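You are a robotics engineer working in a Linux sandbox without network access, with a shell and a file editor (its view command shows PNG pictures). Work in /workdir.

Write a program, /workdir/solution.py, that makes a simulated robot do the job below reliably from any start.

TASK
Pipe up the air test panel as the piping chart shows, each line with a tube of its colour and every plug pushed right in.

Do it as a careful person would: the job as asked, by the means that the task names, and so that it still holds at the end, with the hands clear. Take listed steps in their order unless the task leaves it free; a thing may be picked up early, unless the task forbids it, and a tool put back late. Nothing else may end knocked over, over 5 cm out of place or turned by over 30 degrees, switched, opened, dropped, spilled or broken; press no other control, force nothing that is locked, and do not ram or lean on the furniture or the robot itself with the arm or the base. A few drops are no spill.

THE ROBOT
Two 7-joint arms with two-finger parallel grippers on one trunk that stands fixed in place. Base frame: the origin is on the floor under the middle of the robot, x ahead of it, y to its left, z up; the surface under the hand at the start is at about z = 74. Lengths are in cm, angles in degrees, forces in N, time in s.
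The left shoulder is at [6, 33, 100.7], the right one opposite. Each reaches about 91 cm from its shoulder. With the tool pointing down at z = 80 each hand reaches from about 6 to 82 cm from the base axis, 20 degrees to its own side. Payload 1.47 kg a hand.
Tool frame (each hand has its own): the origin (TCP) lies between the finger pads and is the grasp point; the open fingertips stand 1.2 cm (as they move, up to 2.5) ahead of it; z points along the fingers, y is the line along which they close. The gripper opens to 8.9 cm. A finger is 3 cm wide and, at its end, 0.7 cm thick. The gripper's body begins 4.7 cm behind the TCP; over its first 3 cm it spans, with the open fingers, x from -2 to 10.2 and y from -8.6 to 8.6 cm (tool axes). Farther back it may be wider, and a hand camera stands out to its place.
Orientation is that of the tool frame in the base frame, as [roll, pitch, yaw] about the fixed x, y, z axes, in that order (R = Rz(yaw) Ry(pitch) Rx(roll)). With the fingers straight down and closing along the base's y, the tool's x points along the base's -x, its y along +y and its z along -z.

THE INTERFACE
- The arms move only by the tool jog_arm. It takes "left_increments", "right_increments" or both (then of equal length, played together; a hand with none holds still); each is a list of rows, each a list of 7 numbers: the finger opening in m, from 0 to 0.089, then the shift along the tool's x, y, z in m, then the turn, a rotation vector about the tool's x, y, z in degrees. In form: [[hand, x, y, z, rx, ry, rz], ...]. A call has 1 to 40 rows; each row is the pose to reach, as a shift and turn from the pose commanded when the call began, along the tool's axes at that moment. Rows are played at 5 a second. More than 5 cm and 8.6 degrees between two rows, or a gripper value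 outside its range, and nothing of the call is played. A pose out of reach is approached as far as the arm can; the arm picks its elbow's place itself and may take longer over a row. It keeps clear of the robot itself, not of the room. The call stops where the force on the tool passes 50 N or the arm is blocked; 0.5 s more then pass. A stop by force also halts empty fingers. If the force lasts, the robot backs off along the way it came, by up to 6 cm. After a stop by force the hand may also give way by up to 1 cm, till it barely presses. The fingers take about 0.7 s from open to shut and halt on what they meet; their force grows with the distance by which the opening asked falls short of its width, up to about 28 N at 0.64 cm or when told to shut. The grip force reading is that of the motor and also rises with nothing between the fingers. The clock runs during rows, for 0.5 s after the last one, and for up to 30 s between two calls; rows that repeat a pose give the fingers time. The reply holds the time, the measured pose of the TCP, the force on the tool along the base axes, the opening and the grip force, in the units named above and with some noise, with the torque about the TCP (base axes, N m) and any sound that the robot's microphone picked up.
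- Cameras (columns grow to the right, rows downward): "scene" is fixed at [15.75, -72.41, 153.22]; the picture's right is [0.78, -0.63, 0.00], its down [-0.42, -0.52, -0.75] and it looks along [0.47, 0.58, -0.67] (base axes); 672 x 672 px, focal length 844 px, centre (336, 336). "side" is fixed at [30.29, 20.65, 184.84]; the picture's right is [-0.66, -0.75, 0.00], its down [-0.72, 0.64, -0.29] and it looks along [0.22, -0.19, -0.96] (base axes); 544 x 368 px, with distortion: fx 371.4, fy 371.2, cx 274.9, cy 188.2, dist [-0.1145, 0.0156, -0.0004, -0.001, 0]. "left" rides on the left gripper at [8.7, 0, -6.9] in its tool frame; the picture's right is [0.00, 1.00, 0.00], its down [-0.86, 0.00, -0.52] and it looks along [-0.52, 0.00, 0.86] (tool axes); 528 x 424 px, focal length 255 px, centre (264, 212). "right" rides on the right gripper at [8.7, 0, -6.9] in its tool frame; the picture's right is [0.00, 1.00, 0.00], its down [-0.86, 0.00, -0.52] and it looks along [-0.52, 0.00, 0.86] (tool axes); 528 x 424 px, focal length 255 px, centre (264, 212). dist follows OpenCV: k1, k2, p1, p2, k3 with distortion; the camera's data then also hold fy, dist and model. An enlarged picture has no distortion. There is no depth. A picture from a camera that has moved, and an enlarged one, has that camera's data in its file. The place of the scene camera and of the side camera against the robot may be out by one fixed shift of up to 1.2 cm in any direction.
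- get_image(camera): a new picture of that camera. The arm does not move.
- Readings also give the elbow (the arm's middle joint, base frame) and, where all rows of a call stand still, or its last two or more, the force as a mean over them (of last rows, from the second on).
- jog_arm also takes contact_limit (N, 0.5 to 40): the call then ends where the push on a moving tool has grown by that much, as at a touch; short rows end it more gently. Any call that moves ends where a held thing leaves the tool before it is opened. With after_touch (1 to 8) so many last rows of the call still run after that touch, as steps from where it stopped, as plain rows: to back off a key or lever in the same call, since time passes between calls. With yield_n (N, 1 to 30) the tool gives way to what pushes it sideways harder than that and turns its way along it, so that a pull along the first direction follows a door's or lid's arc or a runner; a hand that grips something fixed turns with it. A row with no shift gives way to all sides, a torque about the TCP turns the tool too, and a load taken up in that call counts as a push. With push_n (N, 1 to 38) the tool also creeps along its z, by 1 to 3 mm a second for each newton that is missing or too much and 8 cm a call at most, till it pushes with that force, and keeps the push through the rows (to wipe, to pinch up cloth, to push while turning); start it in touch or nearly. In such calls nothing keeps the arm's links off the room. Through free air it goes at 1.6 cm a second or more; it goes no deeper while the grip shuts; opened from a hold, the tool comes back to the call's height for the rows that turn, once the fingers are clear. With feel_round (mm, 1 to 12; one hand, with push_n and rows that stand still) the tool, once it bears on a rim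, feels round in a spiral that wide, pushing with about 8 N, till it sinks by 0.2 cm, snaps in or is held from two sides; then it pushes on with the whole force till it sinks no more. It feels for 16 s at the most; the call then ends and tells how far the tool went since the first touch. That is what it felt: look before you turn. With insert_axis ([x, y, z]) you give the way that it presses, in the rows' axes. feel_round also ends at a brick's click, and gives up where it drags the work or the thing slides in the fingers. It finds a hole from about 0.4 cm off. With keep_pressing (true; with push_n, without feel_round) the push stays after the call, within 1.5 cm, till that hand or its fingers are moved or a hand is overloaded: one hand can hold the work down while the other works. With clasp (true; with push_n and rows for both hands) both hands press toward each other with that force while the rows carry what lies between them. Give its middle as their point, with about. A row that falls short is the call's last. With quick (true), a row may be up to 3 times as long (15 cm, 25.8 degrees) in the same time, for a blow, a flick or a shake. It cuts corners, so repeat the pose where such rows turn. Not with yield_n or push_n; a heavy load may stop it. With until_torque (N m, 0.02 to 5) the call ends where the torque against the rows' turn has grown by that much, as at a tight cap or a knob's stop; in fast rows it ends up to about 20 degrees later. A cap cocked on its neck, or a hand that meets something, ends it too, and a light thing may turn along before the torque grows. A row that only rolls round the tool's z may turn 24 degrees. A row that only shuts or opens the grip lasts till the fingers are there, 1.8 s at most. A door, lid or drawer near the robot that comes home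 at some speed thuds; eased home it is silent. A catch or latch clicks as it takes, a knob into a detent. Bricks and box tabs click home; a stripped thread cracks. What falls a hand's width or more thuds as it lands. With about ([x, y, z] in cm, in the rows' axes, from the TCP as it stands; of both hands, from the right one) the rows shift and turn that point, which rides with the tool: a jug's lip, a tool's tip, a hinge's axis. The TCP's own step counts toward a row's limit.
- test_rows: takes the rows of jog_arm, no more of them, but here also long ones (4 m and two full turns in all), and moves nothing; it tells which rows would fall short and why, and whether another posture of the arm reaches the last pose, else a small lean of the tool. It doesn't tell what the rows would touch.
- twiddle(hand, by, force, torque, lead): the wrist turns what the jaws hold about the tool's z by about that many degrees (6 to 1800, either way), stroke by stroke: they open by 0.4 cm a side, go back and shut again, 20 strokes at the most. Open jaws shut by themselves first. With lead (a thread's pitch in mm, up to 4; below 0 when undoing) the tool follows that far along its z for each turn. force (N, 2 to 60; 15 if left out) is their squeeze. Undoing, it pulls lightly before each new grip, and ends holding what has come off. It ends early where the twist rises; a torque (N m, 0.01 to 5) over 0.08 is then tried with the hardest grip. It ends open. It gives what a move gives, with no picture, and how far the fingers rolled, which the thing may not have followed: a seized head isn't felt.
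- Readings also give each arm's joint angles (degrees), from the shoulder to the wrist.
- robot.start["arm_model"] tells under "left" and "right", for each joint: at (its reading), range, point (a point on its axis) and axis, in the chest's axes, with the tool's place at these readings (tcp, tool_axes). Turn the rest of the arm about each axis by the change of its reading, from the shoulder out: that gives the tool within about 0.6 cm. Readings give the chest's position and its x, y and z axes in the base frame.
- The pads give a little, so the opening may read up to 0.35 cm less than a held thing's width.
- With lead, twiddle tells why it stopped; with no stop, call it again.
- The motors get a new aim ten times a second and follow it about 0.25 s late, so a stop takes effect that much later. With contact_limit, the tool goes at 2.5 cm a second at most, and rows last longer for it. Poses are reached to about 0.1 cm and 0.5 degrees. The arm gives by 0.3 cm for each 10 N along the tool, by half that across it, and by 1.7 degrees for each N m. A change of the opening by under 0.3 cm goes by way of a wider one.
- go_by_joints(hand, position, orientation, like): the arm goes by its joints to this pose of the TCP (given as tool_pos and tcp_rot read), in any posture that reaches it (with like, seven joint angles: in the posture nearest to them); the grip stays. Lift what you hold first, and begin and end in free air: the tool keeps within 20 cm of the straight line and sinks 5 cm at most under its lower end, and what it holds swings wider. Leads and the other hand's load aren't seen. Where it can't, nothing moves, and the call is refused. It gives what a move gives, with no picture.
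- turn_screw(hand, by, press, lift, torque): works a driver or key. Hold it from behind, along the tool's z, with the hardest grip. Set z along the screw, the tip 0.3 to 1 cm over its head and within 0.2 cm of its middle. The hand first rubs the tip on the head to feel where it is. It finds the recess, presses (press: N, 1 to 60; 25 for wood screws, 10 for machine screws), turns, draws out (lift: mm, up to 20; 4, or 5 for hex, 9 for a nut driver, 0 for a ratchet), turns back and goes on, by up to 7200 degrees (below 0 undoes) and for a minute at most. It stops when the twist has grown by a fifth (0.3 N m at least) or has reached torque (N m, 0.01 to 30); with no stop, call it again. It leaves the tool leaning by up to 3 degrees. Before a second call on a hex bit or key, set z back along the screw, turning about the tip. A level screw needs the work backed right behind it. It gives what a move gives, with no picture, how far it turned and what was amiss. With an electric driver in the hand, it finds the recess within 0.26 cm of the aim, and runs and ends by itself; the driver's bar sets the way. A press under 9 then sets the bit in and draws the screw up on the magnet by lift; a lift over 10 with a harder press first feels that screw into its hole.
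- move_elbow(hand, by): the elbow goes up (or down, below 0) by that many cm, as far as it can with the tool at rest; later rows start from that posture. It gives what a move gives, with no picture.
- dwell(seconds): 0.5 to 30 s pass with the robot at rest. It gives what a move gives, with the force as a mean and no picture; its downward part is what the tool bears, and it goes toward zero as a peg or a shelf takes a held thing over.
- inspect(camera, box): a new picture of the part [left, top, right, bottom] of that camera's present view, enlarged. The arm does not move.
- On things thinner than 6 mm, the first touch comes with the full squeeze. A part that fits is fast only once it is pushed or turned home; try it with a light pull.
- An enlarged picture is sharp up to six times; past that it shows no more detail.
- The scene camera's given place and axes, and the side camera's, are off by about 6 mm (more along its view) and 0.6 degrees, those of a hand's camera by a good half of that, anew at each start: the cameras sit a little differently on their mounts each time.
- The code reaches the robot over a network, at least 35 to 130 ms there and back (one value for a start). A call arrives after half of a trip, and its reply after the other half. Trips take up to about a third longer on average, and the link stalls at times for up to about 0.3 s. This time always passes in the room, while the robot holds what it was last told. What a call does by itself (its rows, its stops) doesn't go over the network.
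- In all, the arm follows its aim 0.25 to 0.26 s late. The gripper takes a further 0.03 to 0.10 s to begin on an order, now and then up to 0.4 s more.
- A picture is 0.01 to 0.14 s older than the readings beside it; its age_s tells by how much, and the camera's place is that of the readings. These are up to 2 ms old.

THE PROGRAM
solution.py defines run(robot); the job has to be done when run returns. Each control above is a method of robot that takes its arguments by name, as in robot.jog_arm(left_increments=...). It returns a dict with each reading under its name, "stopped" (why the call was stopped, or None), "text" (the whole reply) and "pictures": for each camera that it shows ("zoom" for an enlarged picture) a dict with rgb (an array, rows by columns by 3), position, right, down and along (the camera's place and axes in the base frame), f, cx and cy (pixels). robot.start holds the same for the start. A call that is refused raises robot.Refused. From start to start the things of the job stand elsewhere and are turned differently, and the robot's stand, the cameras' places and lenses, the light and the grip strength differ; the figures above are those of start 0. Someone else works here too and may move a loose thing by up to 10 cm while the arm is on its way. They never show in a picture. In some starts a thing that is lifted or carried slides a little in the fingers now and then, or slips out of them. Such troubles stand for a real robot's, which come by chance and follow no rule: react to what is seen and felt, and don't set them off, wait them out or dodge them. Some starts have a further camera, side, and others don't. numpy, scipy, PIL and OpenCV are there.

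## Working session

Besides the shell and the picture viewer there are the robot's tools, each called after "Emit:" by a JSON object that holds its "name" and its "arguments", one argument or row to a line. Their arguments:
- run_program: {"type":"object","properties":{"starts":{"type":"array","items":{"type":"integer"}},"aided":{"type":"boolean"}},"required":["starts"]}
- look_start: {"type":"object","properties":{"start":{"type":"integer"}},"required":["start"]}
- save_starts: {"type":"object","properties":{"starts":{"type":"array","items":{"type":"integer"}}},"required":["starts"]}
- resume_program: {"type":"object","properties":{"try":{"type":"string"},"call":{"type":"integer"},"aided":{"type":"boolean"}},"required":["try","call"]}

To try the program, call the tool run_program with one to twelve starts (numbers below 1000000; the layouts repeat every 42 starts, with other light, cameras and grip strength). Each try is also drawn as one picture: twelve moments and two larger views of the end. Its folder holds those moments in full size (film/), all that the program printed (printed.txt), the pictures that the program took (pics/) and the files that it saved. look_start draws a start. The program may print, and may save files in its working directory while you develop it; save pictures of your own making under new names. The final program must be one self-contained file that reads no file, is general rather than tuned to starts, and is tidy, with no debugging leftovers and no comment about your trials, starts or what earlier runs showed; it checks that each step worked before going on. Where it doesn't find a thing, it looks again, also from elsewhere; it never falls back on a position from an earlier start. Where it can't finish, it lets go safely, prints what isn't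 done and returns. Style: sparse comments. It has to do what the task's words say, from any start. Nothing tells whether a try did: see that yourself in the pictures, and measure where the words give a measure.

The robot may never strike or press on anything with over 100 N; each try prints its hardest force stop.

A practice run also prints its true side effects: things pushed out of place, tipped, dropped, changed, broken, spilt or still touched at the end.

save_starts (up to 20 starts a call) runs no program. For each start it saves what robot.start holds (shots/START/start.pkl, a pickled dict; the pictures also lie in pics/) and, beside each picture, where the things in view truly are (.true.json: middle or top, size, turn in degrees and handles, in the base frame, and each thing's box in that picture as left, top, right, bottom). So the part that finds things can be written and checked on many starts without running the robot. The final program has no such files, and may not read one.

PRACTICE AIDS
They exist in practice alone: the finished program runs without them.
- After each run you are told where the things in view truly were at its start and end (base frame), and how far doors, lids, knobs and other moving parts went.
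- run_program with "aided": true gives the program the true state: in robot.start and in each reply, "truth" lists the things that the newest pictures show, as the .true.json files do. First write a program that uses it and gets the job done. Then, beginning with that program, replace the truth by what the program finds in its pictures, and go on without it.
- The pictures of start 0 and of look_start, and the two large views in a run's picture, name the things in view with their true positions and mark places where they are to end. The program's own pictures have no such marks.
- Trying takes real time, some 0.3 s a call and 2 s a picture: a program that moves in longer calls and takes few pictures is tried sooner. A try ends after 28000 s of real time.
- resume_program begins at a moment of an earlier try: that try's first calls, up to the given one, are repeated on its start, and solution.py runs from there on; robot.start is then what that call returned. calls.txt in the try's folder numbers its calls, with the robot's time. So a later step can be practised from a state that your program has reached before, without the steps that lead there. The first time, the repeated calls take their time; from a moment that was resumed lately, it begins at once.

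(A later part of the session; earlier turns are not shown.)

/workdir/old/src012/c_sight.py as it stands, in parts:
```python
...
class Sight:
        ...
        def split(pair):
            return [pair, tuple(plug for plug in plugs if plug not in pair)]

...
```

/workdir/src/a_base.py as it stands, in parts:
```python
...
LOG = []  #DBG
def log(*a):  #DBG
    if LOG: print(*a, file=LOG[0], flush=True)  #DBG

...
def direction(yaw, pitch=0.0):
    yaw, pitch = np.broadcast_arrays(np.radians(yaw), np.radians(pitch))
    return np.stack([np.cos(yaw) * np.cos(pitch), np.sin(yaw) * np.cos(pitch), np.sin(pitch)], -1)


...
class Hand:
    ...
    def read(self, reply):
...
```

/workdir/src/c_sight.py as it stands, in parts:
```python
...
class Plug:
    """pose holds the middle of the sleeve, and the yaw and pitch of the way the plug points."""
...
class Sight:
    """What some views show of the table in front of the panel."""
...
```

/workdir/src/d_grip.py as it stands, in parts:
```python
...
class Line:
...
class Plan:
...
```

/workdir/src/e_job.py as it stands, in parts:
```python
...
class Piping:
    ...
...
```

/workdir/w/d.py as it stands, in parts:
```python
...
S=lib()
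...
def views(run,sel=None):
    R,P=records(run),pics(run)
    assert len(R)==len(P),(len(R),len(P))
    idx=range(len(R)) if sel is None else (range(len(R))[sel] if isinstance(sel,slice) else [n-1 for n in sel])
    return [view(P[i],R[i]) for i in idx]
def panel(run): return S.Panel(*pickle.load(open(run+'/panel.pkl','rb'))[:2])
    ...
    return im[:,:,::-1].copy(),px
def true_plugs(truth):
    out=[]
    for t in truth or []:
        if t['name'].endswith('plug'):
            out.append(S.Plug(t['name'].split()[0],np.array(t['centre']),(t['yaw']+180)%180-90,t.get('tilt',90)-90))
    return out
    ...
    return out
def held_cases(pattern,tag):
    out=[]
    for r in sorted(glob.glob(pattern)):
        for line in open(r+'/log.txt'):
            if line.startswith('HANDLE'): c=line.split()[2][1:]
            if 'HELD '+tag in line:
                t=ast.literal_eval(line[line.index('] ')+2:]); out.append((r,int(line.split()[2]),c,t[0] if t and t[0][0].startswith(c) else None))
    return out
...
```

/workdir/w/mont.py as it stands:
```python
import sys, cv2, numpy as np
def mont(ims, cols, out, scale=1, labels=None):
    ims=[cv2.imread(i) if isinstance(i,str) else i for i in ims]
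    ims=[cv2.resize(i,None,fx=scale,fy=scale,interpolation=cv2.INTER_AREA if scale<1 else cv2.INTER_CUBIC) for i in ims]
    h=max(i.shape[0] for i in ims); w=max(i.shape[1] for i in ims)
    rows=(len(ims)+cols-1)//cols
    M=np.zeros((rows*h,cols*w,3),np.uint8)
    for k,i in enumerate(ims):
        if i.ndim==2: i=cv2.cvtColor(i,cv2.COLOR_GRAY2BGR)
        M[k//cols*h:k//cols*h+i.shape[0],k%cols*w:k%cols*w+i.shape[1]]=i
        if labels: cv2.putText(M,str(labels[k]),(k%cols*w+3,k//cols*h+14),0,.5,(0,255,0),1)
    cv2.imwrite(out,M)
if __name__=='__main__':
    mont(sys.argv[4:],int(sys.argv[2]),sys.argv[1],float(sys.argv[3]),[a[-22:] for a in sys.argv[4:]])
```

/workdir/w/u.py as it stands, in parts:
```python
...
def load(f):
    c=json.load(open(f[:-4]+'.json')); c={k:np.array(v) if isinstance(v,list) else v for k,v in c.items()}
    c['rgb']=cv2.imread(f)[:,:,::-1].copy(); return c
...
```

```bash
            row, column = np.unravel_index(core.argmax(), core.shape)
            cv2.circle(core, (int(column), int(row)), 4, 0, -1)
            poses = np.r_[grid[row, column], 0, 0] + tried
            likeness = plug_likeness(self.view_of(grid[row, column]), colour, poses)
            guesses.append(Plug(colour, poses[likeness.argmax()], likeness.max()))
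        found, kept = [], []
        for guess in sorted(guesses, key=lambda plug: -plug.likeness)[:20]:
            if guess.likeness > 0.3 and not any(guess.overlaps(plug) and plug.likeness > 0.75 for plug in found):
                found.append(fit_lying(self.view_of(guess.middle), guess))
        for plug in sorted(found, key=lambda plug: -plug.likeness):
            if plug.likeness > 0.35 and not any(plug.overlaps(other) for other in kept):
                kept.append(plug)
        return kept

    def trace(self, plug, others, height=TUBE_R):
        """Follows the plug's tube: its likeliest course, and a (cost, points, winding) to each other plug."""
        def tube_end(end):
            view = self.views[self.best_view(end.point(REAR), plug.middle)]
            return view.on_level(view.project(end.point(REAR - 0.2)), self.panel.table + height)

        step, bends = 0.7, vec(0, -5, 5, -12, 12, -20, 20, -30, 30, -45, 45)
        ends = [tube_end(other) for other in others]
        paths, yaws, costs = tube_end(plug)[None, None], vec(plug.yaw + 180), vec(0)
        routes, course = [(np.inf, None, 0)] * len(others), None
        for length in np.arange(step, TUBE_LENGTH * 1.25, step):
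            parents = np.repeat(np.arange(len(yaws)), len(bends))
            costs = (costs[:, None] + (bends / 60) ** 2).ravel()
            yaws = (yaws[:, None] + bends).ravel()
            points = paths[parents, -1] + step * direction(yaws)
            hidden = np.maximum(self.share("any", points, 0.8, plug.middle), 0.7 * ~self.panel.on_table(points))
            costs += ramp(self.share(plug.colour, points, near=plug.middle), 0.8, 0.1) * (1 - 0.7 * hidden)
            order = np.argsort(costs)
            cells = np.round(np.c_[points[order, :2] / 0.25, yaws[order] / 8]) @ vec(1e6, 1e3, 1)
            keep = order[np.sort(np.unique(cells, return_index=True)[1])][:200]
            paths = np.concatenate([paths[parents[keep]], points[keep, None]], 1)
            yaws, costs = yaws[keep], costs[keep]
            if length < TUBE_LENGTH:
                course = paths[0]
            for k, (other, end) in enumerate(zip(others, ends)):
                total = (costs + (norm(paths[:, -1] - end) / 0.8) ** 2 + (wrap(yaws - other.yaw) / 40) ** 2
                         + ((length - TUBE_LENGTH) / 4) ** 2)
                if total.min() < routes[k][0]:
                    routes[k] = total.min(), paths[total.argmin()], yaws[total.argmin()] - plug.yaw - 180
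        return course, routes

    def pair_up(self, plugs):
        """Tells each plug its tube and, where the tube can be followed all the way, its mate."""
        links = []
        for plug in plugs:
            others = [other for other in plugs if other is not plug]
            plug.tube, routes = self.trace(plug, others)
            links += [(cost - 10 * (plug.likeness + other.likeness), plug, other, path, winding)
                      for other, (cost, path, winding) in zip(others, routes) if cost < 15]
            log('   links', plug, [round(float(r[0]), 1) for r in routes])  #DBG
        for _, plug, other, path, winding in sorted(links, key=lambda link: link[0]):
            if not plug.mate and not other.mate:
                plug.mate, plug.tube, plug.winding = other, path, winding
                other.mate, other.tube, other.winding = plug, path[::-1], -winding

    def locate(self, plug, eye):
        """Measures in these close views a plug that lies somewhere on the line of sight from eye."""
        table = self.panel.table

        def sunk(poses):
            return np.maximum(table - 0.25 - lowest_point(poses), 0)

        def likeness(poses):
            each = np.sort([plug_likeness(view, plug.colour, poses) for view in self.views], 0)
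            return vec(0.2, 0.35, 0.45) @ each - sunk(poses)

        ray = (eye - plug.middle) / (eye - plug.middle)[2]
        tried = mesh([-0.3, 0, 0.3], [-0.3, 0, 0.3], np.arange(0, 6.1, 0.4), [-12, 0, 12, 168, 180, 192],
                     [-36, -18, 0, 18]).reshape(-1, 5)
        tried[:, :2] += np.outer(tried[:, 2], ray[:2])
        pose = climb(likeness, plug.pose + tried[likeness(plug.pose + tried).argmax()],
                     np.diag([0.15, 0.15, 0.3, 5, 8]))
        steps = np.diag([0.08, 0.08, 0.2, 2, 5])
        tried = pose + mesh([0], [0], range(-3, 4), [0], range(-4, 5)).reshape(-1, 5) @ steps
        for fineness in (1, 0.5):
            scores = [edge_score(view, pose[:3], 0.09 * fineness) for view in self.views]

            def sharpness(poses):
                return sum(score(poses) for score in scores) - sunk(poses)

            pose = climb(sharpness, tried[sharpness(tried).argmax()], steps * fineness)
            tried = pose[None]
        plug.likeness = likeness(tried)[0]
        pose[4] *= abs(pose[4]) > 4
        if lowest_point(pose) < table + 0.2:
            pose[2] += table - lowest_point(pose)
        plug.place(pose)

    def clouds(self):
        """By material, points on what the first view shows, at the heights where the others agree."""
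        top, *others = self.views
        pixels = mesh(*(np.arange(2, size, 4) for size in top.rgb.shape[:2]))[..., ::-1]
        heights = np.r_[np.arange(0.3, 2, 0.2), np.arange(2.2, 8.5, 0.3)]
        points = np.array([top.on_level(pixels, self.panel.table + height) for height in heights])
        spots = [view.project(points) for view in others]
        clouds = {}
        for name in MATERIALS:
            own = sample(top.maps[name], pixels)
            agreed = own * sum(sample(view.maps[name], at, 0.5) for view, at in zip(others, spots))
            best = gaussian_filter(agreed, (0.7, 2.5, 2.5)).argmax(0)
            clouds[name] = np.take_along_axis(points, best[None, ..., None], 0)[0][own > 0.5]
        return clouds


'''
open('src/c_sight.py','w').write(s)
EOF
git -C /workdir status >/dev/null 2>&1 || echo nogit
cat > src/d_grip.py <<'EOF'
# ---------------------------------------------------------------- what is in the way

class Line:
    """A line of the chart, with its ports from left to right."""

    def __init__(self, panel, colour, *ports):
        self.panel, self.colour, self.ports = panel, colour, ports
        self.left, self.right = (PORTS[port] for port in ports)
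        self.filled = []
        half, angles = (self.right - self.left) / 2, np.linspace(0, np.pi, 60)
        depth = np.sqrt((TUBE_LENGTH / 2) ** 2 - (1.08 * half) ** 2)
        self.arch = panel.before(self.left + half - half * np.cos(angles), 3 + depth * np.sin(angles), ARCH_HEIGHT)

    @property
    def done(self):
        return len(self.filled) == 2

    def seated(self, port):
        pose = np.r_[self.panel.before(PORTS[port], SLEEVE, PORT_HEIGHT), self.panel.yaw, 0]
        return Plug(self.colour, pose, port=port)

    def spans(self, along):
        return self.left < along < self.right

    def within(self, point):
        """How far inside the arch that the finished tube makes a point lies; below 0 outside."""
        outline = np.r_[self.arch, self.arch[[-1, 0]] + 30 * self.panel.inward][:, :2]
        return cv2.pointPolygonTest(outline.astype(np.float32), point[:2].tolist(), True)

    def traps(self, point, port):
        """Whether a plug at this point would have to be lifted out over the arch that lies on its tube."""
        return not self.spans(PORTS[port]) and self.within(point) > 0


class Move:
    """A loose plug and the port that it is to go into."""

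    def __init__(self, plug, line, port):
        self.plug, self.line, self.port = plug, line, port
        self.side = 1 if port == line.ports[1] else -1
        self.far_end = line.left if self.side > 0 else line.right
        self.landing = PORTS[port] - TRAIL * self.side


class Plan:
    """What lies on the table and what hangs over it, as points."""

    # Corners of the fingers, their linkage and the camera, in the tool frame.
    HULL = np.concatenate([mesh(x, y, [z]).reshape(-1, 3) for x, y, z in (
        ((-1.5, 1.5), (-2.3, 2.3), FINGER_REACH), ((-1.5, 1.5), (-3.6, 3.6), -1.5),
        ((-2, 2), (-6.6, 0, 6.6), -4.2), ((-4, 4), (-7, 7), -7), ((6, 8, 10.2), (-3, 3), -4.7))])

    def __init__(self, sight, lines):
        self.sight, self.panel = sight, sight.panel
        self.done = [line for line in lines if line.done]
        self.looks = []
        traced = []
        for line in self.done:
            left, right = (line.seated(port) for port in line.ports)
            cost, path, _ = sight.trace(left, [right], ARCH_HEIGHT)[1][0]
            log('   arch', line.ports, round(cost, 1))  #DBG
            if cost < 15:
                line.arch = path
                traced.append(path)
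        for path in traced:
            sight.pass_over(path, TUBE_R, [sight.view_of(path[0])])
        seated = [line.seated(port) for line in lines for port in line.filled]
        for plug in seated:
            sight.pass_over(np.array([plug.point(SLEEVE), plug.point(REAR + SLEEVE_R)]), SLEEVE_R, sight.views)
        self.stubs = np.reshape([plug.point(ahead) for plug in seated for ahead in np.arange(-6, 1.1, 0.5)], (-1, 3))
        grid = self.panel.before(*mesh(np.arange(-19, 100, 0.25), np.arange(0, TABLE_DEPTH, 0.25)).T, 0.5)
        self.clouds = {name: np.concatenate([grid[sight.share(name, grid) > 0.5]]
                                            + [line.arch for line in self.done if line.colour == name] * 4)
                       for name in MATERIALS}

    def add_look(self, close, centre):
        self.looks.append(centre)
        for name, new in close.clouds().items():
            old = self.clouds[name]
            new = new[self.panel.local(new)[1] > 0]
            self.clouds[name] = np.r_[old[norm((old - centre)[:, :2]) > 8], new[norm((new - centre)[:, :2]) < 8]]

    def looked_at(self, point):
        return any(norm((point - centre)[:2]) < 5.5 for centre in self.looks)

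    def clutter(self):
        return np.concatenate(list(self.clouds.values()))

    def onto_tube(self, colour, point):
        """The middle of the tube of this colour next to a point, or None."""
        cloud = self.clouds[colour]
        for radius in (1.3, 0.7):
            near = cloud[norm((cloud - point)[:, :2]) < radius]
            if len(near) < 5:
                return None
            point = vec(*near[:, :2].mean(0), np.median(near[:, 2]))
        return point

    def traps(self, point, port):
        return any(line.traps(point, port) for line in self.done)

    def allows(self, hand, pos, rot):
        """Whether the hand can be here, clear of the panel, of the wall and of what is plugged in."""
        along, back, height = self.panel.local(pos + self.HULL @ rot.T)
        skyline = np.select([along < -18, back < -14, back < -3.2, back < -0.7, back < 0.3], [99, 40, 11.8, 7.4, 6], -1)
        x, y, z = ((self.stubs - pos) @ rot).T
        give = 1.2 * np.maximum(self.panel.local(self.stubs)[1] - 3, 0) - 0.6
        width = np.interp(z, (-4.2, -1.5, FINGER_REACH), (6.6, 3.6, 2.3))
        pressed = (abs(x) < 2) & (abs(y) < width - give) & (z < FINGER_REACH + SLEEVE_R)
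        return hand.reaches(pos, rot) and (height > skyline).all() and not pressed.any()


# ---------------------------------------------------------------- where to take hold

class Grip:
    """A way to take hold of a plug by its sleeve, its stem or its tube, so far ahead of its middle."""

    HOVER = 1.7
    SIDESTEPS = mesh(np.arange(-5, 5.1, 0.5), np.arange(-5, 5.1, 0.5), [0]).reshape(-1, 3)

    def __init__(self, plan, hand, part, ahead, point, yaw, tilt=0.0, pitch=0.0):
        self.hand, self.part, self.ahead, self.point, self.yaw, self.tilt = hand, part, ahead, point, yaw, tilt
        self.radius = RADII[part]
        self.rot = attitude(yaw, tilt + pitch)
        self.entry, self.target, self.heading = np.zeros(3), None, yaw

        depth = 0.65 + 0.02 * abs(pitch) if part == "sleeve" else 1.0
        around = (plan.clutter() - point) @ heading_axes(yaw)
        around = around[(norm(around[:, :2]) < 8) & (around[:, 2] > -depth - 0.15)]
        self.overhead = around[around[:, 2] > 1.5]
        beside = around[(around[:, 2] <= 1.5) & (abs(around[:, 0]) < FINGER_HALF_WIDTH + 0.1), 1]
        gaps = np.outer([1, -1], beside) - self.radius
        rooms = vec(*(np.sort(np.r_[gap[gap > 0.3], 2, 2, 2])[2] - 0.05 for gap in gaps))
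        left, right = np.clip(rooms - FINGER_THICK - 0.15, 0.2, 0.75)
        self.opening = 2 * self.radius + left + right
        self.cost = 8 * np.maximum(FINGER_THICK + 0.3 - rooms, 0).sum() + 0.3 * (1.5 - left - right)
        self.rooms = rooms  #DBG

        rise = FINGER_HALF_WIDTH * np.sin(np.radians(tilt))
        ends = point + heading_axes(yaw, pitch) @ vec(0, (left - right) / 2, rise - depth)
        ends[2] = max(ends[2], plan.panel.table + 0.1 + FINGER_HALF_WIDTH * abs(self.rot[2, 0]))
        self.pos = ends - FINGER_REACH * self.rot[:, 2]
        self.cost += (abs(yaw) / 200 + tilt / 50 + hand.stretch(self.pos, self.rot)
                      + 2 * ramp(-hand.sign * point[1], 0, 25))
        if abs(yaw) > MOST_YAW or not plan.allows(hand, self.pos, self.rot):
            self.cost = np.inf

    def find_entry(self, plan, port=None):
        """Finds where fingers and plug can pass between the tubes that hang overhead."""
        x, y, _ = np.moveaxis(self.overhead - self.SIDESTEPS[:, None], -1, 0)
        hit = (abs(x) < FINGER_HALF_WIDTH + 0.5) & (abs(y) < self.radius + FINGER_THICK + 0.3)
        if self.part == "sleeve":
            hit |= (x > 0) & (x < TIP + 0.5 - self.ahead) & (abs(y) < STEM_R + 0.4)
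        costs = 0.4 * norm(self.SIDESTEPS) + 10 * ramp(hit.sum(1), 1, 12)
        least = np.inf
        for k in np.argsort(costs):
            if costs[k] >= least:
                break
            entry = heading_axes(self.yaw) @ self.SIDESTEPS[k]
            cost = costs[k] + (9 if port and plan.traps(self.point + entry, port) else 0)
            if cost < least and plan.allows(self.hand, self.pos + entry + self.HOVER * UP, self.rot):
                least, self.entry = cost, entry
        self.cost += least

    def __repr__(self):  #DBG
        return f'<{self.part} {"shift" if self.target else "DIRECT"} {self.hand.side} {self.point} y{self.yaw:.0f} t{self.tilt} open{self.opening:.1f} a{self.ahead:.1f} rooms{self.rooms} entry{self.entry[:2]} c{self.cost:.1f}>'  #DBG


def cheapest(grips, finish, failed):
    """The best of some grips, to whose costs finish adds, or None."""
    best, least = None, np.inf
    for grip in grips:
        grip.cost += 3 * sum(norm(grip.point - spot) < 1.5 for spot in failed)
    for grip in sorted(grips, key=lambda grip: grip.cost)[:20]:
        if grip.cost < least:
            finish(grip)
        if grip.cost < least:
            best, least = grip, grip.cost
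    return best


def direct_grip(plan, hands, move, failed):
    """The best grip with which the plug can be plugged in."""
    plug, panel, grips = move.plug, plan.panel, []
    for hand, tilt, (ahead, cost) in product(hands, (TILT, 22.0, 30.0), ((-0.3, 0), (-0.8, 0.6))):
        if hand.reaches(panel.port(move.port) + vec(-2, 0, 2), attitude(panel.yaw, tilt)):
            ahead += 0.02 * (tilt - TILT)
            grips.append(Grip(plan, hand, "sleeve", ahead, plug.point(ahead), plug.yaw, tilt, plug.pitch))
            grips[-1].cost += cost + 2 * ramp(-hand.sign * panel.port(move.port)[1], 0, 25)
    return cheapest(grips, lambda grip: grip.find_entry(plan, move.port), failed)


def shifting_grip(plan, hands, move, failed, unseen_cost):
    """The best grip with which the plug can be drawn to a better place, with the pose to go to."""
    plug, grips = move.plug, []
    places = [("sleeve", -0.3, plug.point(-0.3), plug.yaw), ("stem", 3.1, plug.point(3.1), plug.yaw)]
    tube = [plan.onto_tube(plug.colour, point) for point in plug.tube[:32]]
    for k in range(2, len(tube) - 2, 2):
        if all(point is not None for point in tube[k - 2:k + 3]):
            places.append(("tube", REAR - 0.7 * k - 0.4, np.mean(tube[k - 1:k + 3], 0), bearing(tube[k - 1] - tube[k + 2])))
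    for (part, ahead, point, heading), hand, turn in product(places, hands, (0, 180)):
        for tilt in (0.0,) if part == "tube" else (0.0, TILT):
            grip = Grip(plan, hand, part, ahead, point, wrap(heading + turn), tilt)
            grip.heading = heading
            grip.cost += 0.1 * abs(ahead) + (0 if plan.looked_at(point) else unseen_cost)
            grips.append(grip)
    spots, headings, costs = resting_places(plan, move)

    def finish(grip):
        grip.find_entry(plan)
        start = grip.point + grip.entry
        yaws = np.clip(grip.yaw + wrap(headings - grip.heading), -MOST_YAW, MOST_YAW)
        reached = grip.heading + yaws - grip.yaw
        goals = spots + grip.ahead * direction(reached)
        totals = costs + abs(wrap(reached - headings)) / 30 + norm(goals - start) / 12 + abs(yaws - grip.yaw) / 90
        totals += 6 * ramp(plan.panel.local(goals)[1], TABLE_DEPTH - 2, TABLE_DEPTH + 4)
        for k in np.argsort(totals)[:150]:
            rot = attitude(yaws[k], grip.tilt)
            pos = vec(*goals[k, :2], plan.panel.table + grip.radius + 0.1) + rot @ grip.rot.T @ (grip.pos - grip.point)
            crosses = any(line.within(point) * np.sign(line.within(start)) < 0.5
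                          for line in plan.done for point in np.linspace(start, goals[k], 5)[1:])
            if not crosses and plan.allows(grip.hand, pos, rot):
                grip.target = pos, rot
                grip.cost += totals[k]
                grip.spot = (spots[k], headings[k], costs[k])  #DBG
                return
        grip.cost = np.inf

    return cheapest(grips, finish, failed)


def resting_places(plan, move):
    """Spots and headings in which the plug might be laid, and what speaks against each."""
    plug, panel = move.plug, plan.panel
    along, back, turn = mesh(np.arange(-6, 87, 1.5), np.arange(6, 22, 1.5), np.arange(-60, 61, 20)).reshape(-1, 3).T
    spots, headings = panel.before(along, back, SLEEVE_R), panel.yaw + turn
    clutter = plan.clutter()
    own = np.r_[plug.tube[:20], [plug.point(ahead) for ahead in np.arange(REAR, TIP, 0.5)]]
    clutter = clutter[cKDTree(own[:, :2]).query(clutter[:, :2])[0] > 0.9]
    body = spots + np.multiply.outer([-1.5, 0, 1.5], direction(headings))
    shift = norm(spots - plug.middle)
    costs = shift / 12 + 5 * (shift < 2.5) + abs(along - PORTS[move.port]) / 15
    for high, weight in ((False, 8), (True, 3)):
        points = clutter[(clutter[:, 2] > panel.table + 2.2) == high]
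        costs += weight * ramp(cKDTree(points[:, :2]).query(body[..., :2], distance_upper_bound=4)[0].min(0), 3.5, 0.8)
    for line in plan.done:
        if not line.spans(PORTS[move.port]):
            costs += 8 * ramp(vec(*map(line.within, spots[::7])), -2.5, 2).repeat(7)
    if move.line.filled:
        # With one end plugged in, the tube springs back unless it is left close to its own shape.
        spread = (along - move.far_end) * move.side
        costs += 6 * ramp(back, 9, 15) + 6 * ramp(abs(spread - 12), 3, 9) + abs(turn + 3.2 * spread * move.side) / 20
    elif plug.mate:
        spread = (along - panel.local(plug.mate.middle)[0]) * move.side
        costs += 2 * ramp(spread, 4, 0) + abs(turn) / 60
    return spots, headings, costs


EOF
cat > src/e_job.py <<'EOF'
# ---------------------------------------------------------------- handling

class Setback(Exception):
    """A step did not work; it can be tried again after a new look."""


def take(grip):
    """Comes down beside any tubes overhead, pushes them aside, and closes on the part."""
    hand, hover = grip.hand, grip.pos + grip.HOVER * UP
    above = vec(*(hover + grip.entry)[:2], max(TABLE_Z + 11, hover[2] + 3))
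    if norm(turn_of(hand.rot.T @ grip.rot)) > 60 or norm(hand.pos - above) > 25:
        hand.travel(above + 5 * UP, grip.rot)
    if norm(grip.entry) or (norm(grip.overhead[:, :2]) < 4).sum() > 3:
        hand.move(above, grip.rot, opening=0.3)
        if hand.follow([(hover + grip.entry, grip.rot), (hover, grip.rot)], step=1.0, contact_limit=14):
            hand.move(opening=grip.opening)
    else:
        hand.follow([(above, grip.rot), (hover + 0.5 * UP, grip.rot)], opening=grip.opening)
    miss = (grip.pos - hand.pos) * vec(1, 1, 0)
    if hand.stopped or norm(miss) > 0.7:
        raise Setback("the hand did not reach the plug")
    hand.move(grip.pos + miss / 2, grip.rot, step=0.3, contact_limit=7)
    log('   down', hand.pos - grip.pos, hand.force)  #DBG
    if hand.stopped:
        hand.move(hand.pos + 0.05 * UP)
    if hand.pos[2] - grip.pos[2] > (0.25 if grip.part == "tube" else 0.45):
        raise Setback("a finger landed on something")
    hand.move(opening=0.25 if grip.part == "tube" else 0.0, hold=1, free=False)
    log('   gap', hand.gap)  #DBG
    check_hold(grip)


def holds(grip):
    return grip.hand.opening < 0.3 and -0.3 < grip.hand.gap - 2 * grip.radius < 0.2


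def check_hold(grip):
    if not holds(grip):
        raise Setback("the fingers do not hold the " + grip.part)


def release(hand, wide=True):
    """Lets go and lifts the hand clear, opening further on the way so that no tube stays caught."""
    hand.move(opening=max(2.6, hand.gap), hold=1)
    hand.rebase()
    if wide:
        hand.move(hand.pos + 4 * UP, step=1.0)
    hand.move(vec(*hand.pos[:2], max(hand.pos[2], TABLE_Z + 11)), opening=5.0 if wide else 2.6, step=1.5)
    hand.move(vec(*hand.pos[:2], max(hand.pos[2], TABLE_Z + 17)), opening=WIDE_OPEN)


def lead(grip, poses, limit=8):
    """Carries what is held through these poses, and stops where its tube catches."""
    arrived = grip.hand.follow(poses, step=1.0, contact_limit=limit)
    check_hold(grip)
    return arrived


def way_out(grip):
    hover = grip.pos + grip.HOVER * UP
    return [(hover, grip.rot), (hover + grip.entry, grip.rot)]


def shift(grip):
    """Draws the plug, low over the table, to where it can be taken."""
    pos, rot = grip.target
    log('   shift to', pos, grip.spot)  #DBG
    lead(grip, way_out(grip) + [(pos + 2 * UP, rot)])
    grip.hand.picture()  #DBG
    grip.hand.move(vec(*grip.hand.aim_pos[:2], pos[2]), step=0.4, contact_limit=5)
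    release(grip.hand)


class Insertion:
    """Works a held plug into a port by feel."""

    SEARCH = ((0, 0), (0, 0.3), (0, -0.3), (0, 0.6), (0, -0.6), (0.25, 0), (-0.25, 0), (0, 0.9), (0, -0.9))

    def __init__(self, panel, grip, plug, port):
        self.panel, self.grip, self.hand, self.mouth = panel, grip, grip.hand, panel.port(port)
        self.tip = (plug.point(TIP) - self.hand.pos) @ self.hand.rot * vec(1, 0, 1)
        self.rot = attitude(panel.yaw, grip.tilt)

    def pose(self, along, back, height):
        """The tool pose that puts the plug's tip here."""
        return self.panel.before(along, back, height) - self.rot @ self.tip, self.rot

    def offset(self):
        """The tip from the port's mouth: inward, left and up."""
        return (self.hand.pos + self.hand.rot @ self.tip - self.mouth) @ self.panel.axes

    def nudge(self, step):
        """Moves the aim a little, and returns the push on the plug."""
        hand = self.hand
        hand.move(hand.aim_pos + self.panel.axes @ step, step=0.3, hold=2, free=False)
        log('   nudge', self.offset(), hand.force, hand.gap, hand.heard[-8:])  #DBG
        check_hold(self.grip)
        return -hand.force @ self.panel.inward

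    def steer(self, depth, aside, gain):
        return self.nudge((vec(depth, *aside) - self.offset()) * vec(1, gain, gain))

    def slide(self, by):
        """A step along the port that gives way to sideways force."""
        return self.nudge(vec(by, *(self.hand.force @ self.panel.axes)[1:] / 60))

    def enter(self, aside):
        slack = self.steer(-0.35, aside, 1.0)
        for _ in range(3):
            if norm(self.offset()[1:] - aside) > 0.1 or self.offset()[0] > -0.1:
                slack = self.steer(-0.35, aside, 0.6)
        push = self.steer(0.3, aside, 0.4) - slack
        for _ in range(4):
            if push < 6.5 and self.offset()[0] < 0.65:
                push = self.steer(self.offset()[0] + 0.35, aside, 0.4) - slack
        return self.offset()[0] > 0.55

    def push_home(self):
        """Pushes till the plug snaps in, and tries it with a light pull."""
        snaps = self.hand.heard.count("snap")
        for _ in range(9):
            push = self.slide(0.45)
            if push > (12 if self.hand.heard.count("snap") > snaps else 24):
                break
        depth = self.offset()[0]
        for _ in range(5):
            if push > -3.5 and depth - self.offset()[0] < 0.4:
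                push = self.slide(-max((push + 5) / 22, 0.15))
        snapped = self.hand.heard.count("snap") > snaps
        log('   PUSHED snap', snapped, 'depth', round(depth, 2), 'pull', round(push, 1), self.offset())  #DBG
        if depth - self.offset()[0] > 0.4 or not (snapped or push <= -3.5):
            return False
        self.slide(max(-push, 0) / 20)
        return True


# ---------------------------------------------------------------- the job

class Piping:
    SURVEYS = ((0, 0), (-7, 5), (12, 0), (5, -5), (-7, -4), (12, 7))

    def __init__(self, robot):
        self.hands = [Hand(robot, "left"), Hand(robot, "right")]
        self.panel, self.lines = None, []
        self.failed, self.ghosts = [], []
        self.tries = dict.fromkeys(PORTS, 0)
        self.pops = 0

    def work(self):
        self.panel = locate_panel(self.hands)
        self.lines = [Line(self.panel, *entry) for entry in CHART]
        pickle.dump((self.panel.origin, self.panel.yaw, [h.mount for h in self.hands]), open('panel.pkl', 'wb'))  #DBG
        fruitless = 0
        for _ in range(70):
            if self.hands[0].reply['clock'] > CAP or self.hands[1].reply['clock'] > CAP: raise Stuck('cap')  #DBG
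            pops = sum(hand.heard.count("pop") for hand in self.hands)
            if pops > self.pops or all(line.done for line in self.lines):
                if not self.check_ports():
                    continue
                self.pops = pops
                if all(line.done for line in self.lines):
                    return
            plan = self.survey(fruitless)
            choice = self.choose(plan, 0.6 if fruitless < 2 else 0.4)
            if choice and self.attempt(plan, *choice):
                fruitless = 0
            else:
                fruitless += 1
            if fruitless > 14:
                break
        raise Stuck("the plugs that are left could not be found or taken")

    # ------------------------------------------------------------ looking

    def survey(self, variant=0):
        """Looks over the table from above with both hands, from elsewhere for each variant."""
        outward, back = self.SURVEYS[variant % len(self.SURVEYS)]
        for hand in sorted(self.hands, key=lambda hand: hand.sign * hand.pos[1]):
            along = 39.5 - hand.sign * (22.5 + outward)
            pose = hand.camera_pose(self.panel.before(along, 15.5 + back, 47), attitude(self.panel.yaw, 14 + back / 2))
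            if norm(hand.pos - pose[0]) > 1:
                hand.travel(*pose)
            if hand.opening < WIDE_OPEN:
                hand.move(opening=WIDE_OPEN)
        sight = Sight([hand.picture(CLEAR_BOX) for hand in self.hands], self.panel)
        log('SURVEY', [v.n for v in sight.views], [p for l in self.lines for p in l.filled])  #DBG
        return Plan(sight, self.lines)

    def make_way(self, hand, *points):
        other = self.hands[hand.sign > 0]
        aside = vec(32, 36 * other.sign, 108)
        if min(hand.sign * (point[1] - other.pos[1]) for point in points) < 36 and norm(other.pos - aside) > 1:
            other.travel(aside, attitude())

    def viewpoints(self, hands, point):
        """A hand and its poses for two slanting views of a point and one from straight above."""
        above = vec(*point[:2], self.panel.table + 23)
        for hand, turn, ahead in product(hands, (0, 30, -30, 60, -60, 90, -90), (-4, 4)):
            yaw = self.panel.yaw + turn
            poses = [hand.camera_pose(above + heading_axes(yaw) @ vec(x, y, 0), attitude(yaw, TILT - 2.5 * x))
                     for x, y in ((ahead, 6 * hand.sign), (ahead, -6 * hand.sign), (0, 0))]
            if all(hand.reaches(*pose) for pose in poses):
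                return hand, poses
        raise Setback("no camera can get above the plug")

    def look_closely(self, plan, hand, point):
        hand, poses = self.viewpoints([hand, self.hands[hand.sign > 0]], point)
        self.make_way(hand, point)
        if norm(turn_of(hand.rot.T @ poses[0][1])) > 50 or norm(hand.pos - poses[0][0]) > 38:
            hand.travel(poses[0][0] + 3 * UP, poses[0][1])
        views = []
        for pose, pan in zip(poses, (66 * hand.sign, -66 * hand.sign, 0)):
            hand.move(*pose, opening=WIDE_OPEN, step=4.5, hold=1)
            views.insert(0, hand.picture(CLEAR_BOX + [pan, 0, pan, 0]))
        log('CLOSE', [v.n for v in views], point)  #DBG
        close = Sight(views, self.panel)
        plan.add_look(close, point)
        return close

    def check_ports(self):
        """Looks at everything that was plugged in; False if a plug had to be pushed home again."""
        return True

    # ------------------------------------------------------------ choosing

    def moves(self, sight, colour, least):
        """The moves of one colour that agree with the chart and with what is plugged in."""
        lines = [line for line in self.lines if line.colour == colour and not line.done]
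        begun = next((line for line in lines if line.filled), None)
        count = sum(2 - len(line.filled) for line in lines)
        if not lines:
            return []

        def credit(plug):
            doubts = sum(ghost.colour == colour and norm(ghost.middle - plug.middle) < 1.2 for ghost in self.ghosts)
            return plug.likeness + 0.2 * bool(plug.mate) - 0.25 * doubts

        loose = sorted(sight.plugs(colour), key=credit, reverse=True)[:count + 1]
        sight.pair_up(loose + ([begun.seated(begun.filled[0])] if begun else []))
        loose = [plug for plug in sorted(loose, key=credit, reverse=True)[:count] if credit(plug) > least]
        single = [plug for plug in loose if plug.mate not in loose]
        if begun:
            ends = [plug for plug in loose if plug.mate and plug.mate.port]
            if not ends and len(loose) == count and len(single) == 1:
                ends = single
            return [Move(plug, begun, port) for plug in ends for port in begun.ports if port not in begun.filled]
        for plug in single:
            plug.mate, plug.winding = None, 0.0
        if len(loose) == count and len(single) == 2:
            single[0].mate, single[1].mate = single[::-1]
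        moves = []
        for plug in loose:
            mine, others = ([self.panel.local(p.middle)[0] for p in loose if (p in (plug, plug.mate)) == own]
                            for own in (True, False))
            line = lines[0 if np.mean(mine) < np.mean(others if others and plug.mate else 38) else -1]
            if abs(plug.winding) > 60:
                ports = [line.ports[0 if plug.winding > 0 else 1]]
            elif plug.mate:
                ports = [line.ports[0 if plug.tube[12, 1] > plug.mate.tube[12, 1] else 1]]
            else:
                ports = line.ports
            moves += [Move(plug, line, port) for port in ports]
        return moves

    def forecast(self, moves):
        """A function that tells how much trouble a first end makes now and for the lines after it."""
        starts = [move for move in moves if not move.line.filled]
        fresh = frozenset(move.line for move in starts)
        along = {move: self.panel.local(move.plug.middle)[0] for move in starts}

        @lru_cache(None)
        def trouble(move, waiting=fresh):
            rest = waiting - {move.line}
            arches = [line for line in self.lines if line.filled or line in fresh - waiting]
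            cost = 5 * any(line.traps(move.plug.middle, move.port) for line in arches)
            cost += 12 * any(line.spans(move.landing) and not line.spans(move.far_end) for line in arches)
            for other in starts:
                if other.line in rest:
                    for end in (PORTS[move.port], move.landing - 3 * move.side):
                        if (along[other] - along[move]) * (end - along[other]) > 0:
                            cost += 0.3 * abs(end - along[other])
            return cost + min((trouble(other, rest) for other in starts if other.line in rest), default=0)

        return trouble

    def choose(self, plan, least):
        """The move to make next and the hand for it, or None."""
        moves = [move for colour in COLOURS for move in self.moves(plan.sight, colour, least)]
        trouble = self.forecast(moves)
        best = min((trouble(move) for move in moves if not move.line.filled), default=0)
        options = []
        for move in moves:
            grip = direct_grip(plan, self.hands, move, self.failed)
            cost = min(grip.cost if grip else 6, 6) + 6 * ramp(move.plug.likeness, 0.75, 0.4)
            cost += 4 * max(self.tries[move.port] - 1, 0)
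            cost += -16 if move.line.filled else trouble(move) - best + 4 * (not move.plug.mate)
            options.append((cost, move, grip.hand if grip else self.hands[int(move.plug.middle[1] < 0)]))
            move.note = (round(cost, 1), move.plug, move.port, 0 if move.line.filled else round(trouble(move) - best, 1), grip)  #DBG
        for o in sorted(options, key=lambda o: o[0])[:5]: log('   option', *o[1].note)  #DBG
        return min(options, key=lambda option: option[0])[1:] if options else None

    # ------------------------------------------------------------ acting

    def attempt(self, plan, move, hand):
        """Plugs the plug in, or lays it where it can be taken; False if neither came about."""
        log('HANDLE', hand.reply['clock'], move.plug, move.port, hand.side, 'tries', self.tries[move.port])  #DBG
        grip = None
        self.tries[move.port] += 1
        try:
            grip = self.find_grip(plan, move, hand)
            self.make_way(grip.hand, grip.point, grip.target[0] if grip.target else self.panel.port(move.port))
            take(grip)
            if grip.target:
                shift(grip)
            else:
                self.plug_in(plan, move, grip)
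            return True
        except Setback:
            log('SETBACK', traceback.format_exc().splitlines()[-1])  #DBG
            if grip:
                grip.hand.picture()  #DBG
                self.failed.append(grip.point)
                self.put_back(grip)
            return False

    def find_grip(self, plan, move, hand):
        plug = move.plug
        seen = Plug(plug.colour, plug.pose)
        self.look_closely(plan, hand, plug.middle).locate(plug, plan.sight.view_of(plug.middle).place)
        log('   fitted', plug, truth_near(plan.sight.view_of(seen.middle), plug.point(0.6)))  #DBG
        if plug.likeness < 0.5:
            self.ghosts.append(seen)
            raise Setback("the plug is not where it was seen")
        grip = direct_grip(plan, self.hands, move, self.failed)
        log('   direct', grip)  #DBG
        if not grip or grip.cost > 3.5 + 1.5 * self.tries[move.port]:
            other = shifting_grip(plan, self.hands, move, self.failed, 1)
            if other and not plan.looked_at(other.point):
                self.look_closely(plan, other.hand, other.point)
                other = shifting_grip(plan, self.hands, move, self.failed, np.inf)
            grip = other or grip
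        log('   grip', grip)  #DBG
        if not grip:
            raise Setback("the plug cannot be gripped")
        return grip

    def route(self, plan, move, grip, insertion):
        """Over the other tubes to the port; a first end goes by a way that leaves its mate in the open."""
        route = way_out(grip)
        start, along = grip.point + grip.entry, PORTS[move.port]
        height = CARRY_HEIGHT + 10 * plan.traps(start, move.port)
        route.append((vec(*route[-1][0][:2], insertion.pose(along, 0, height)[0][2]), grip.rot))
        if not move.line.filled:
            around = [line for line in plan.done if line.within(start) > 0 and line.spans(along)]
            detours = sorted(product(np.arange(0, TRAIL + 1, 3), range(6, 14)), key=lambda d: -2 * d[0] - d[1])
            for aside, back in detours:
                pose = insertion.pose(along - move.side * aside, back - TIP, height)
                fingers = self.panel.before(along - move.side * aside, back, 0)
                if grip.hand.reaches(*pose) and all(line.within(fingers) > 2.5 for line in around):
                    route.append(pose)
                    break
        return route + [insertion.pose(along, 2, height), insertion.pose(along, 1.2, PORT_HEIGHT)]

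    def plug_in(self, plan, move, grip):
        insertion = Insertion(self.panel, grip, move.plug, move.port)
        route = self.route(plan, move, grip, insertion)
        self.make_way(grip.hand, *(pos for pos, _ in route))
        if not lead(grip, route):
            raise Setback("the tube caught on the way")
        held(grip.hand, 'ready', insertion.tip)  #DBG
        if not any(insertion.enter(aside) and insertion.push_home() for aside in insertion.SEARCH):
            raise Setback("the plug did not go in")
        log('   PLUGGED', move.port)  #DBG
        move.line.filled.append(move.port)
        release(grip.hand, wide=False)

    def put_back(self, grip):
        """Lays down whatever the fingers still hold, and lifts the hand clear."""
        hand = grip.hand
        if hand.opening < 0.3 < hand.gap and hand.pos[2] > grip.pos[2] + 1:
            place = grip.pos + grip.entry + 0.3 * UP
            drawn = hand.pos - self.panel.inward * max(0, 6 - self.panel.local(hand.pos)[1])
            height = max(hand.pos[2], self.panel.table + CARRY_HEIGHT + 2)
            way = [(drawn, hand.aim_rot), (vec(*drawn[:2], height), hand.aim_rot), (vec(*place[:2], height), grip.rot)]
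            hand.follow(way * int(norm((hand.pos - place)[:2]) > 3) + [(place, grip.rot)], step=1.0, contact_limit=8)
        release(hand)

    def withdraw(self):
        """Lets go, and takes both hands up and away from the panel."""
        for hand in sorted(self.hands, key=lambda hand: hand.pos[2]):
            if hand.pos[2] < TABLE_Z + 16:
                release(hand, wide=False)
            if self.panel:
                hand.travel(vec(36, 28 * hand.sign, 108), attitude())


CAP = 1150  #DBG
def truth_near(view, point):  #DBG
    near = [t for t in view.truth or [] if t['name'].endswith('plug') and norm(vec(*t['centre']) - point) < 2.5]  #DBG
    return [(t['name'], t['centre'], t['yaw'], t.get('tilt')) for t in sorted(near, key=lambda t: norm(vec(*t['centre']) - point))[:1]]  #DBG
def held(hand, tag, tip):  #DBG
    v = hand.picture([176, 175, 352, 316])  #DBG
    log('   HELD', tag, v.n, 'tip', hand.pos + hand.rot @ tip, truth_near(v, hand.pos + hand.rot @ vec(0.8, 0, 2.6)))  #DBG
def run(robot):
    LOG.extend([open('log.txt', 'w'), open('views.pkl', 'wb')])  #DBG
    job = Piping(robot)
    try:
        job.work()
    except (Stuck, robot.Refused) as reason:
        print("Stopped:", reason)
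    finally:
        if job.panel: job.survey()  #DBG
        job.withdraw()
    filled = [port for line in job.lines for port in line.filled]
    missing = [f"{colour} tube into {port}" for colour, *ports in CHART for port in ports if port not in filled]
    print("Not done: " + ", ".join(missing) if missing else "All seven lines are piped.")
EOF
./mk
```

```text
nogit
```

```bash
cd /workdir && python3 - <<'EOF'
s=open('w/d.py').read()
a=s.index('def true_plugs'); b=s.index('def held_cases')
s=s[:a]+'''import re,ast,time
def tplug(t,yaw=0,pitch=-1):
    y=yaw+(t[2]+90-yaw+90)%180-90; p=(90-(t[3] or 0))*(1 if pitch>0 else -1)
    return S.Plug(t[0].split()[0],np.r_[np.array(t[1])-.6*S.direction(y,p),y,p])
def pplug(line):
    f=re.search(r'<(\\w+) \\[([^\\]]*)\\] y(\\S+) p(\\S+) L([^>]+)>',line)
    return S.Plug(f[1],np.r_[np.array(f[2].split(),float),float(f[3]),float(f[4])],float(f[5]))
def nums(line): return ast.literal_eval(re.search(r'\\[[\\d, ]+\\]',line)[0])
class FakeRobot:
    Refused=RuntimeError
    start=pickle.load(open('/workdir/shots/0/start.pkl','rb'))
def job_at(run,line):
    j=S.Piping(FakeRobot); j.panel=panel(run); j.lines=[S.Line(j.panel,*e) for e in S.CHART]
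    for l in j.lines: l.filled=[p for p in l.ports if "'"+p+"'" in line]
    return j,S.Plan(S.Sight(views(run,nums(line)),j.panel),j.lines)
def surveys(run): return [l for l in open(run+'/log.txt') if l.startswith('SURVEY')]
'''+s[b:]
open('w/d.py','w').write(s)
EOF
./py - <<'EOF'
from d import *
from S import *
for r,k in (('runs/012_start0',0),('runs/012_start7',0),('runs/012_start7',6),('runs/012_start7',7)):
    t=time.time(); S.LOG.clear()
    j,plan=job_at(r,surveys(r)[k]); t1=time.time()
    S.LOG.append(sys.stdout) if k else None
    ch=j.choose(plan,.6); t2=time.time()
    print(r,k,[l.filled for l in j.lines],ch[0].note,round(t1-t,1),round(t2-t1,1))
    g=shifting_grip(plan,j.hands,ch[0],[],1); print(g,g and g.spot,time.time()-t2)
EOF
```

```text
runs/012_start0 0 [[], [], [], [], [], [], []] (1.0, <blue [53.33 16.35 74.69] y13.6 p0.0 L1.00>, 'PRESS DOWN', 0.0, <sleeve DIRECT left [53.04 16.28 74.69] y14 t15.0 open2.9 a-0.3 rooms[1.95 1.95] entry[0. 0.] c1.0>) 0.3 3.3
<sleeve shift left [53.04 16.28 74.69] y14 t0.0 open2.9 a-0.3 rooms[1.95 1.95] entry[0. 0.] c2.9> (array([54.07, 19.49, 74.69]), 0.0044189481745141035, 0.6688364729614782) 0.05190849304199219
runs/012_start7 0 [[], [], [], [], [], [], []] (1.1, <red [ 56.27 -38.99  74.69] y6.2 p0.0 L1.00>, 'EJECTOR AIR', 0.0, <sleeve DIRECT right [ 56.11 -39.01  74.69] y6 t22.0 open2.9 a-0.2 rooms[1.95 1.95] entry[0. 0.] c1.1>) 0.2 3.3
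<tube shift right [ 49.92 -39.74  74.49] y7 t0.0 open2.1 a-6.3 rooms[1.95 1.95] entry[0. 0.] c3.5> (array([ 55.03, -42.59,  74.69]), -0.07356764160231186, 0.8838595270850715) 0.05864238739013672
   links <black [45.71 -9.78 74.69] y-6.1 p0.0 L0.93> [110.0, 391.2]
   links <black [46.21 -4.94 74.69] y-5.8 p0.0 L0.91> [110.8, 226.2]
   links <black [48.09  5.04 74.69] y-18.2 p0.0 L0.39> [251.7, 109.2]
   links <white [51.81 10.05 74.69] y-7.4 p0.0 L0.93> [0.9, 2190.3, 1984.9, 23.1]
   links <white [51.85  7.79 74.69] y1.9 p0.0 L0.93> [0.8, 2118.2, 1916.1, 14.7]
   links <white [ 50.04 -31.52  74.69] y16.0 p0.0 L0.80> [1758.8, 1499.2, 0.9, 1670.3]
   links <white [ 49.22 -30.01  74.69] y7.0 p0.0 L0.75> [1814.9, 1550.6, 0.9, 1737.1]
   links <white PRESS UP y-0.1 p0.0 L1.00> [11.9, 11.5, 2244.1, 2040.2]
   links <blue [48.37  6.54 74.69] y2.7 p0.0 L0.97> [0.9, 1438.7]
   links <blue [48.67  4.71 74.69] y11.0 p0.0 L0.96> [0.9, 1385.9]
   links <blue [ 55.99 -26.88  74.69] y-28.0 p0.0 L0.95> [626.6, 507.9]
   links <yellow [ 57.64 -30.62  74.69] y-16.0 p0.0 L1.00> [11.8, 4.4]
   links <yellow [ 47.56 -22.47  74.69] y-32.6 p0.0 L0.55> [12.4, 21.4]
   links <yellow CUP y-0.1 p0.0 L1.00> [5.1, 44.8]
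   option -10.0 <white [ 50.04 -31.52  74.69] y16.0 p0.0 L0.80> VALVE A 0 <sleeve DIRECT right [ 49.27 -31.74  74.69] y16 t15.0 open2.3 a-0.8 rooms[0.32 1.95] entry[-4.39 -2.82] c15.6>
   option -10.0 <yellow [ 57.64 -30.62  74.69] y-16.0 p0.0 L1.00> EJECTOR VAC 0 None
   option 6.0 <blue [48.37  6.54 74.69] y2.7 p0.0 L0.97> PRESS DOWN 0 <sleeve DIRECT left [48.07  6.52 74.69] y3 t15.0 open1.8 a-0.3 rooms[0.35 0.31] entry[0. 0.] c12.0>
   option 6.9 <blue [48.67  4.71 74.69] y11.0 p0.0 L0.96> VALVE B 0.9 <sleeve DIRECT right [48.38  4.65 74.69] y11 t15.0 open2.3 a-0.3 rooms[0.26 1.95] entry[0. 0.] c7.6>
   option 9.0 <black [45.71 -9.78 74.69] y-6.1 p0.0 L0.93> VALVE IN 8.0 <sleeve DIRECT right [45.41 -9.74 74.69] y-6 t15.0 open2.9 a-0.3 rooms[1.95 1.95] entry[0. 0.] c1.0>
runs/012_start7 6 [[], ['PRESS UP'], [], [], ['VALVE D', 'GATE SHUT'], ['VALVE E', 'EJECTOR AIR'], ['CUP']] (-10.0, <white [ 50.04 -31.52  74.69] y16.0 p0.0 L0.80>, 'VALVE A', 0, <sleeve DIRECT right [ 49.27 -31.74  74.69] y16 t15.0 open2.3 a-0.8 rooms[0.32 1.95] entry[-4.39 -2.82] c15.6>) 0.4 3.0
<tube shift right [ 38.8  -35.68  74.49] y22 t0.0 open2.1 a-11.9 rooms[1.95 1.95] entry[0. 0.] c9.2> (array([52.08, -3.58, 74.69]), -40.07356764160231, 2.4206286367820478) 0.2154076099395752
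   links <black [45.71 -9.78 74.69] y-5.9 p0.0 L0.91> [110.2]
   links <black [46.19 -4.95 74.69] y-6.4 p0.0 L0.89> [110.4]
   links <white [51.85  7.79 74.69] y1.3 p0.0 L0.94> [0.9, 1895.4, 2136.3, 23.3]
   links <white [51.81 10.05 74.69] y-8.0 p0.0 L0.93> [0.9, 2015.8, 2268.8, 22.3]
   links <white [ 49.04 -29.92  74.69] y6.1 p0.0 L0.90> [1581.8, 1848.3, 1.8, 1753.6]
   links <white [ 50.06 -31.57  74.69] y21.8 p0.0 L0.64> [1515.9, 1776.3, 1.7, 1670.1]
   links <white PRESS UP y-0.1 p0.0 L1.00> [11.5, 12.1, 2023.4, 2267.0]
   links <blue [48.36  6.54 74.69] y3.4 p0.0 L0.97> [0.8, 1969.8]
   links <blue [48.65  4.73 74.69] y10.4 p0.0 L0.95> [0.9, 1914.8]
   links <blue [ 55.35 -32.56  74.69] y-43.7 p0.0 L0.56> [734.9, 602.2]
   option -10.0 <white [ 49.04 -29.92  74.69] y6.1 p0.0 L0.90> VALVE A 0 <sleeve DIRECT right [ 48.74 -29.95  74.69] y6 t15.0 open2.4 a-0.3 rooms[1.77 0.46] entry[-4.69  1.51] c7.3>
   option 6.0 <blue [48.36  6.54 74.69] y3.4 p0.0 L0.97> PRESS DOWN 0 <sleeve DIRECT left [48.06  6.52 74.69] y3 t15.0 open1.8 a-0.3 rooms[0.35 0.32] entry[0. 0.] c11.9>
   option 6.9 <blue [48.65  4.73 74.69] y10.4 p0.0 L0.95> VALVE B 0.9 <sleeve DIRECT right [48.36  4.68 74.69] y10 t15.0 open2.3 a-0.3 rooms[0.28 1.95] entry[0. 0.] c7.4>
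   option 9.0 <black [45.71 -9.78 74.69] y-5.9 p0.0 L0.91> VALVE IN 8.0 <sleeve DIRECT right [45.41 -9.74 74.69] y-6 t15.0 open2.9 a-0.3 rooms[1.95 1.95] entry[0. 0.] c1.0>
   option 19.2 <black [46.19 -4.95 74.69] y-6.4 p0.0 L0.89> REGULATOR OUT 17.7 <sleeve DIRECT left [45.89 -4.92 74.69] y-6 t15.0 open2.9 a-0.3 rooms[1.95 1.95] entry[0. 0.] c1.4>
runs/012_start7 7 [[], ['PRESS UP'], [], [], ['VALVE D', 'GATE SHUT'], ['VALVE E', 'EJECTOR AIR'], ['CUP', 'EJECTOR VAC']] (-10.0, <white [ 49.04 -29.92  74.69] y6.1 p0.0 L0.90>, 'VALVE A', 0, <sleeve DIRECT right [ 48.74 -29.95  74.69] y6 t15.0 open2.4 a-0.3 rooms[1.77 0.46] entry[-4.69  1.51] c7.3>) 0.6 2.0
<tube shift right [ 37.09 -31.23  74.49] y8 t0.0 open2.1 a-11.9 rooms[1.95 1.95] entry[0. 0.] c8.5> (array([52.08, -3.58, 74.69]), -40.07356764160231, 2.295832816207649) 0.15696096420288086
```

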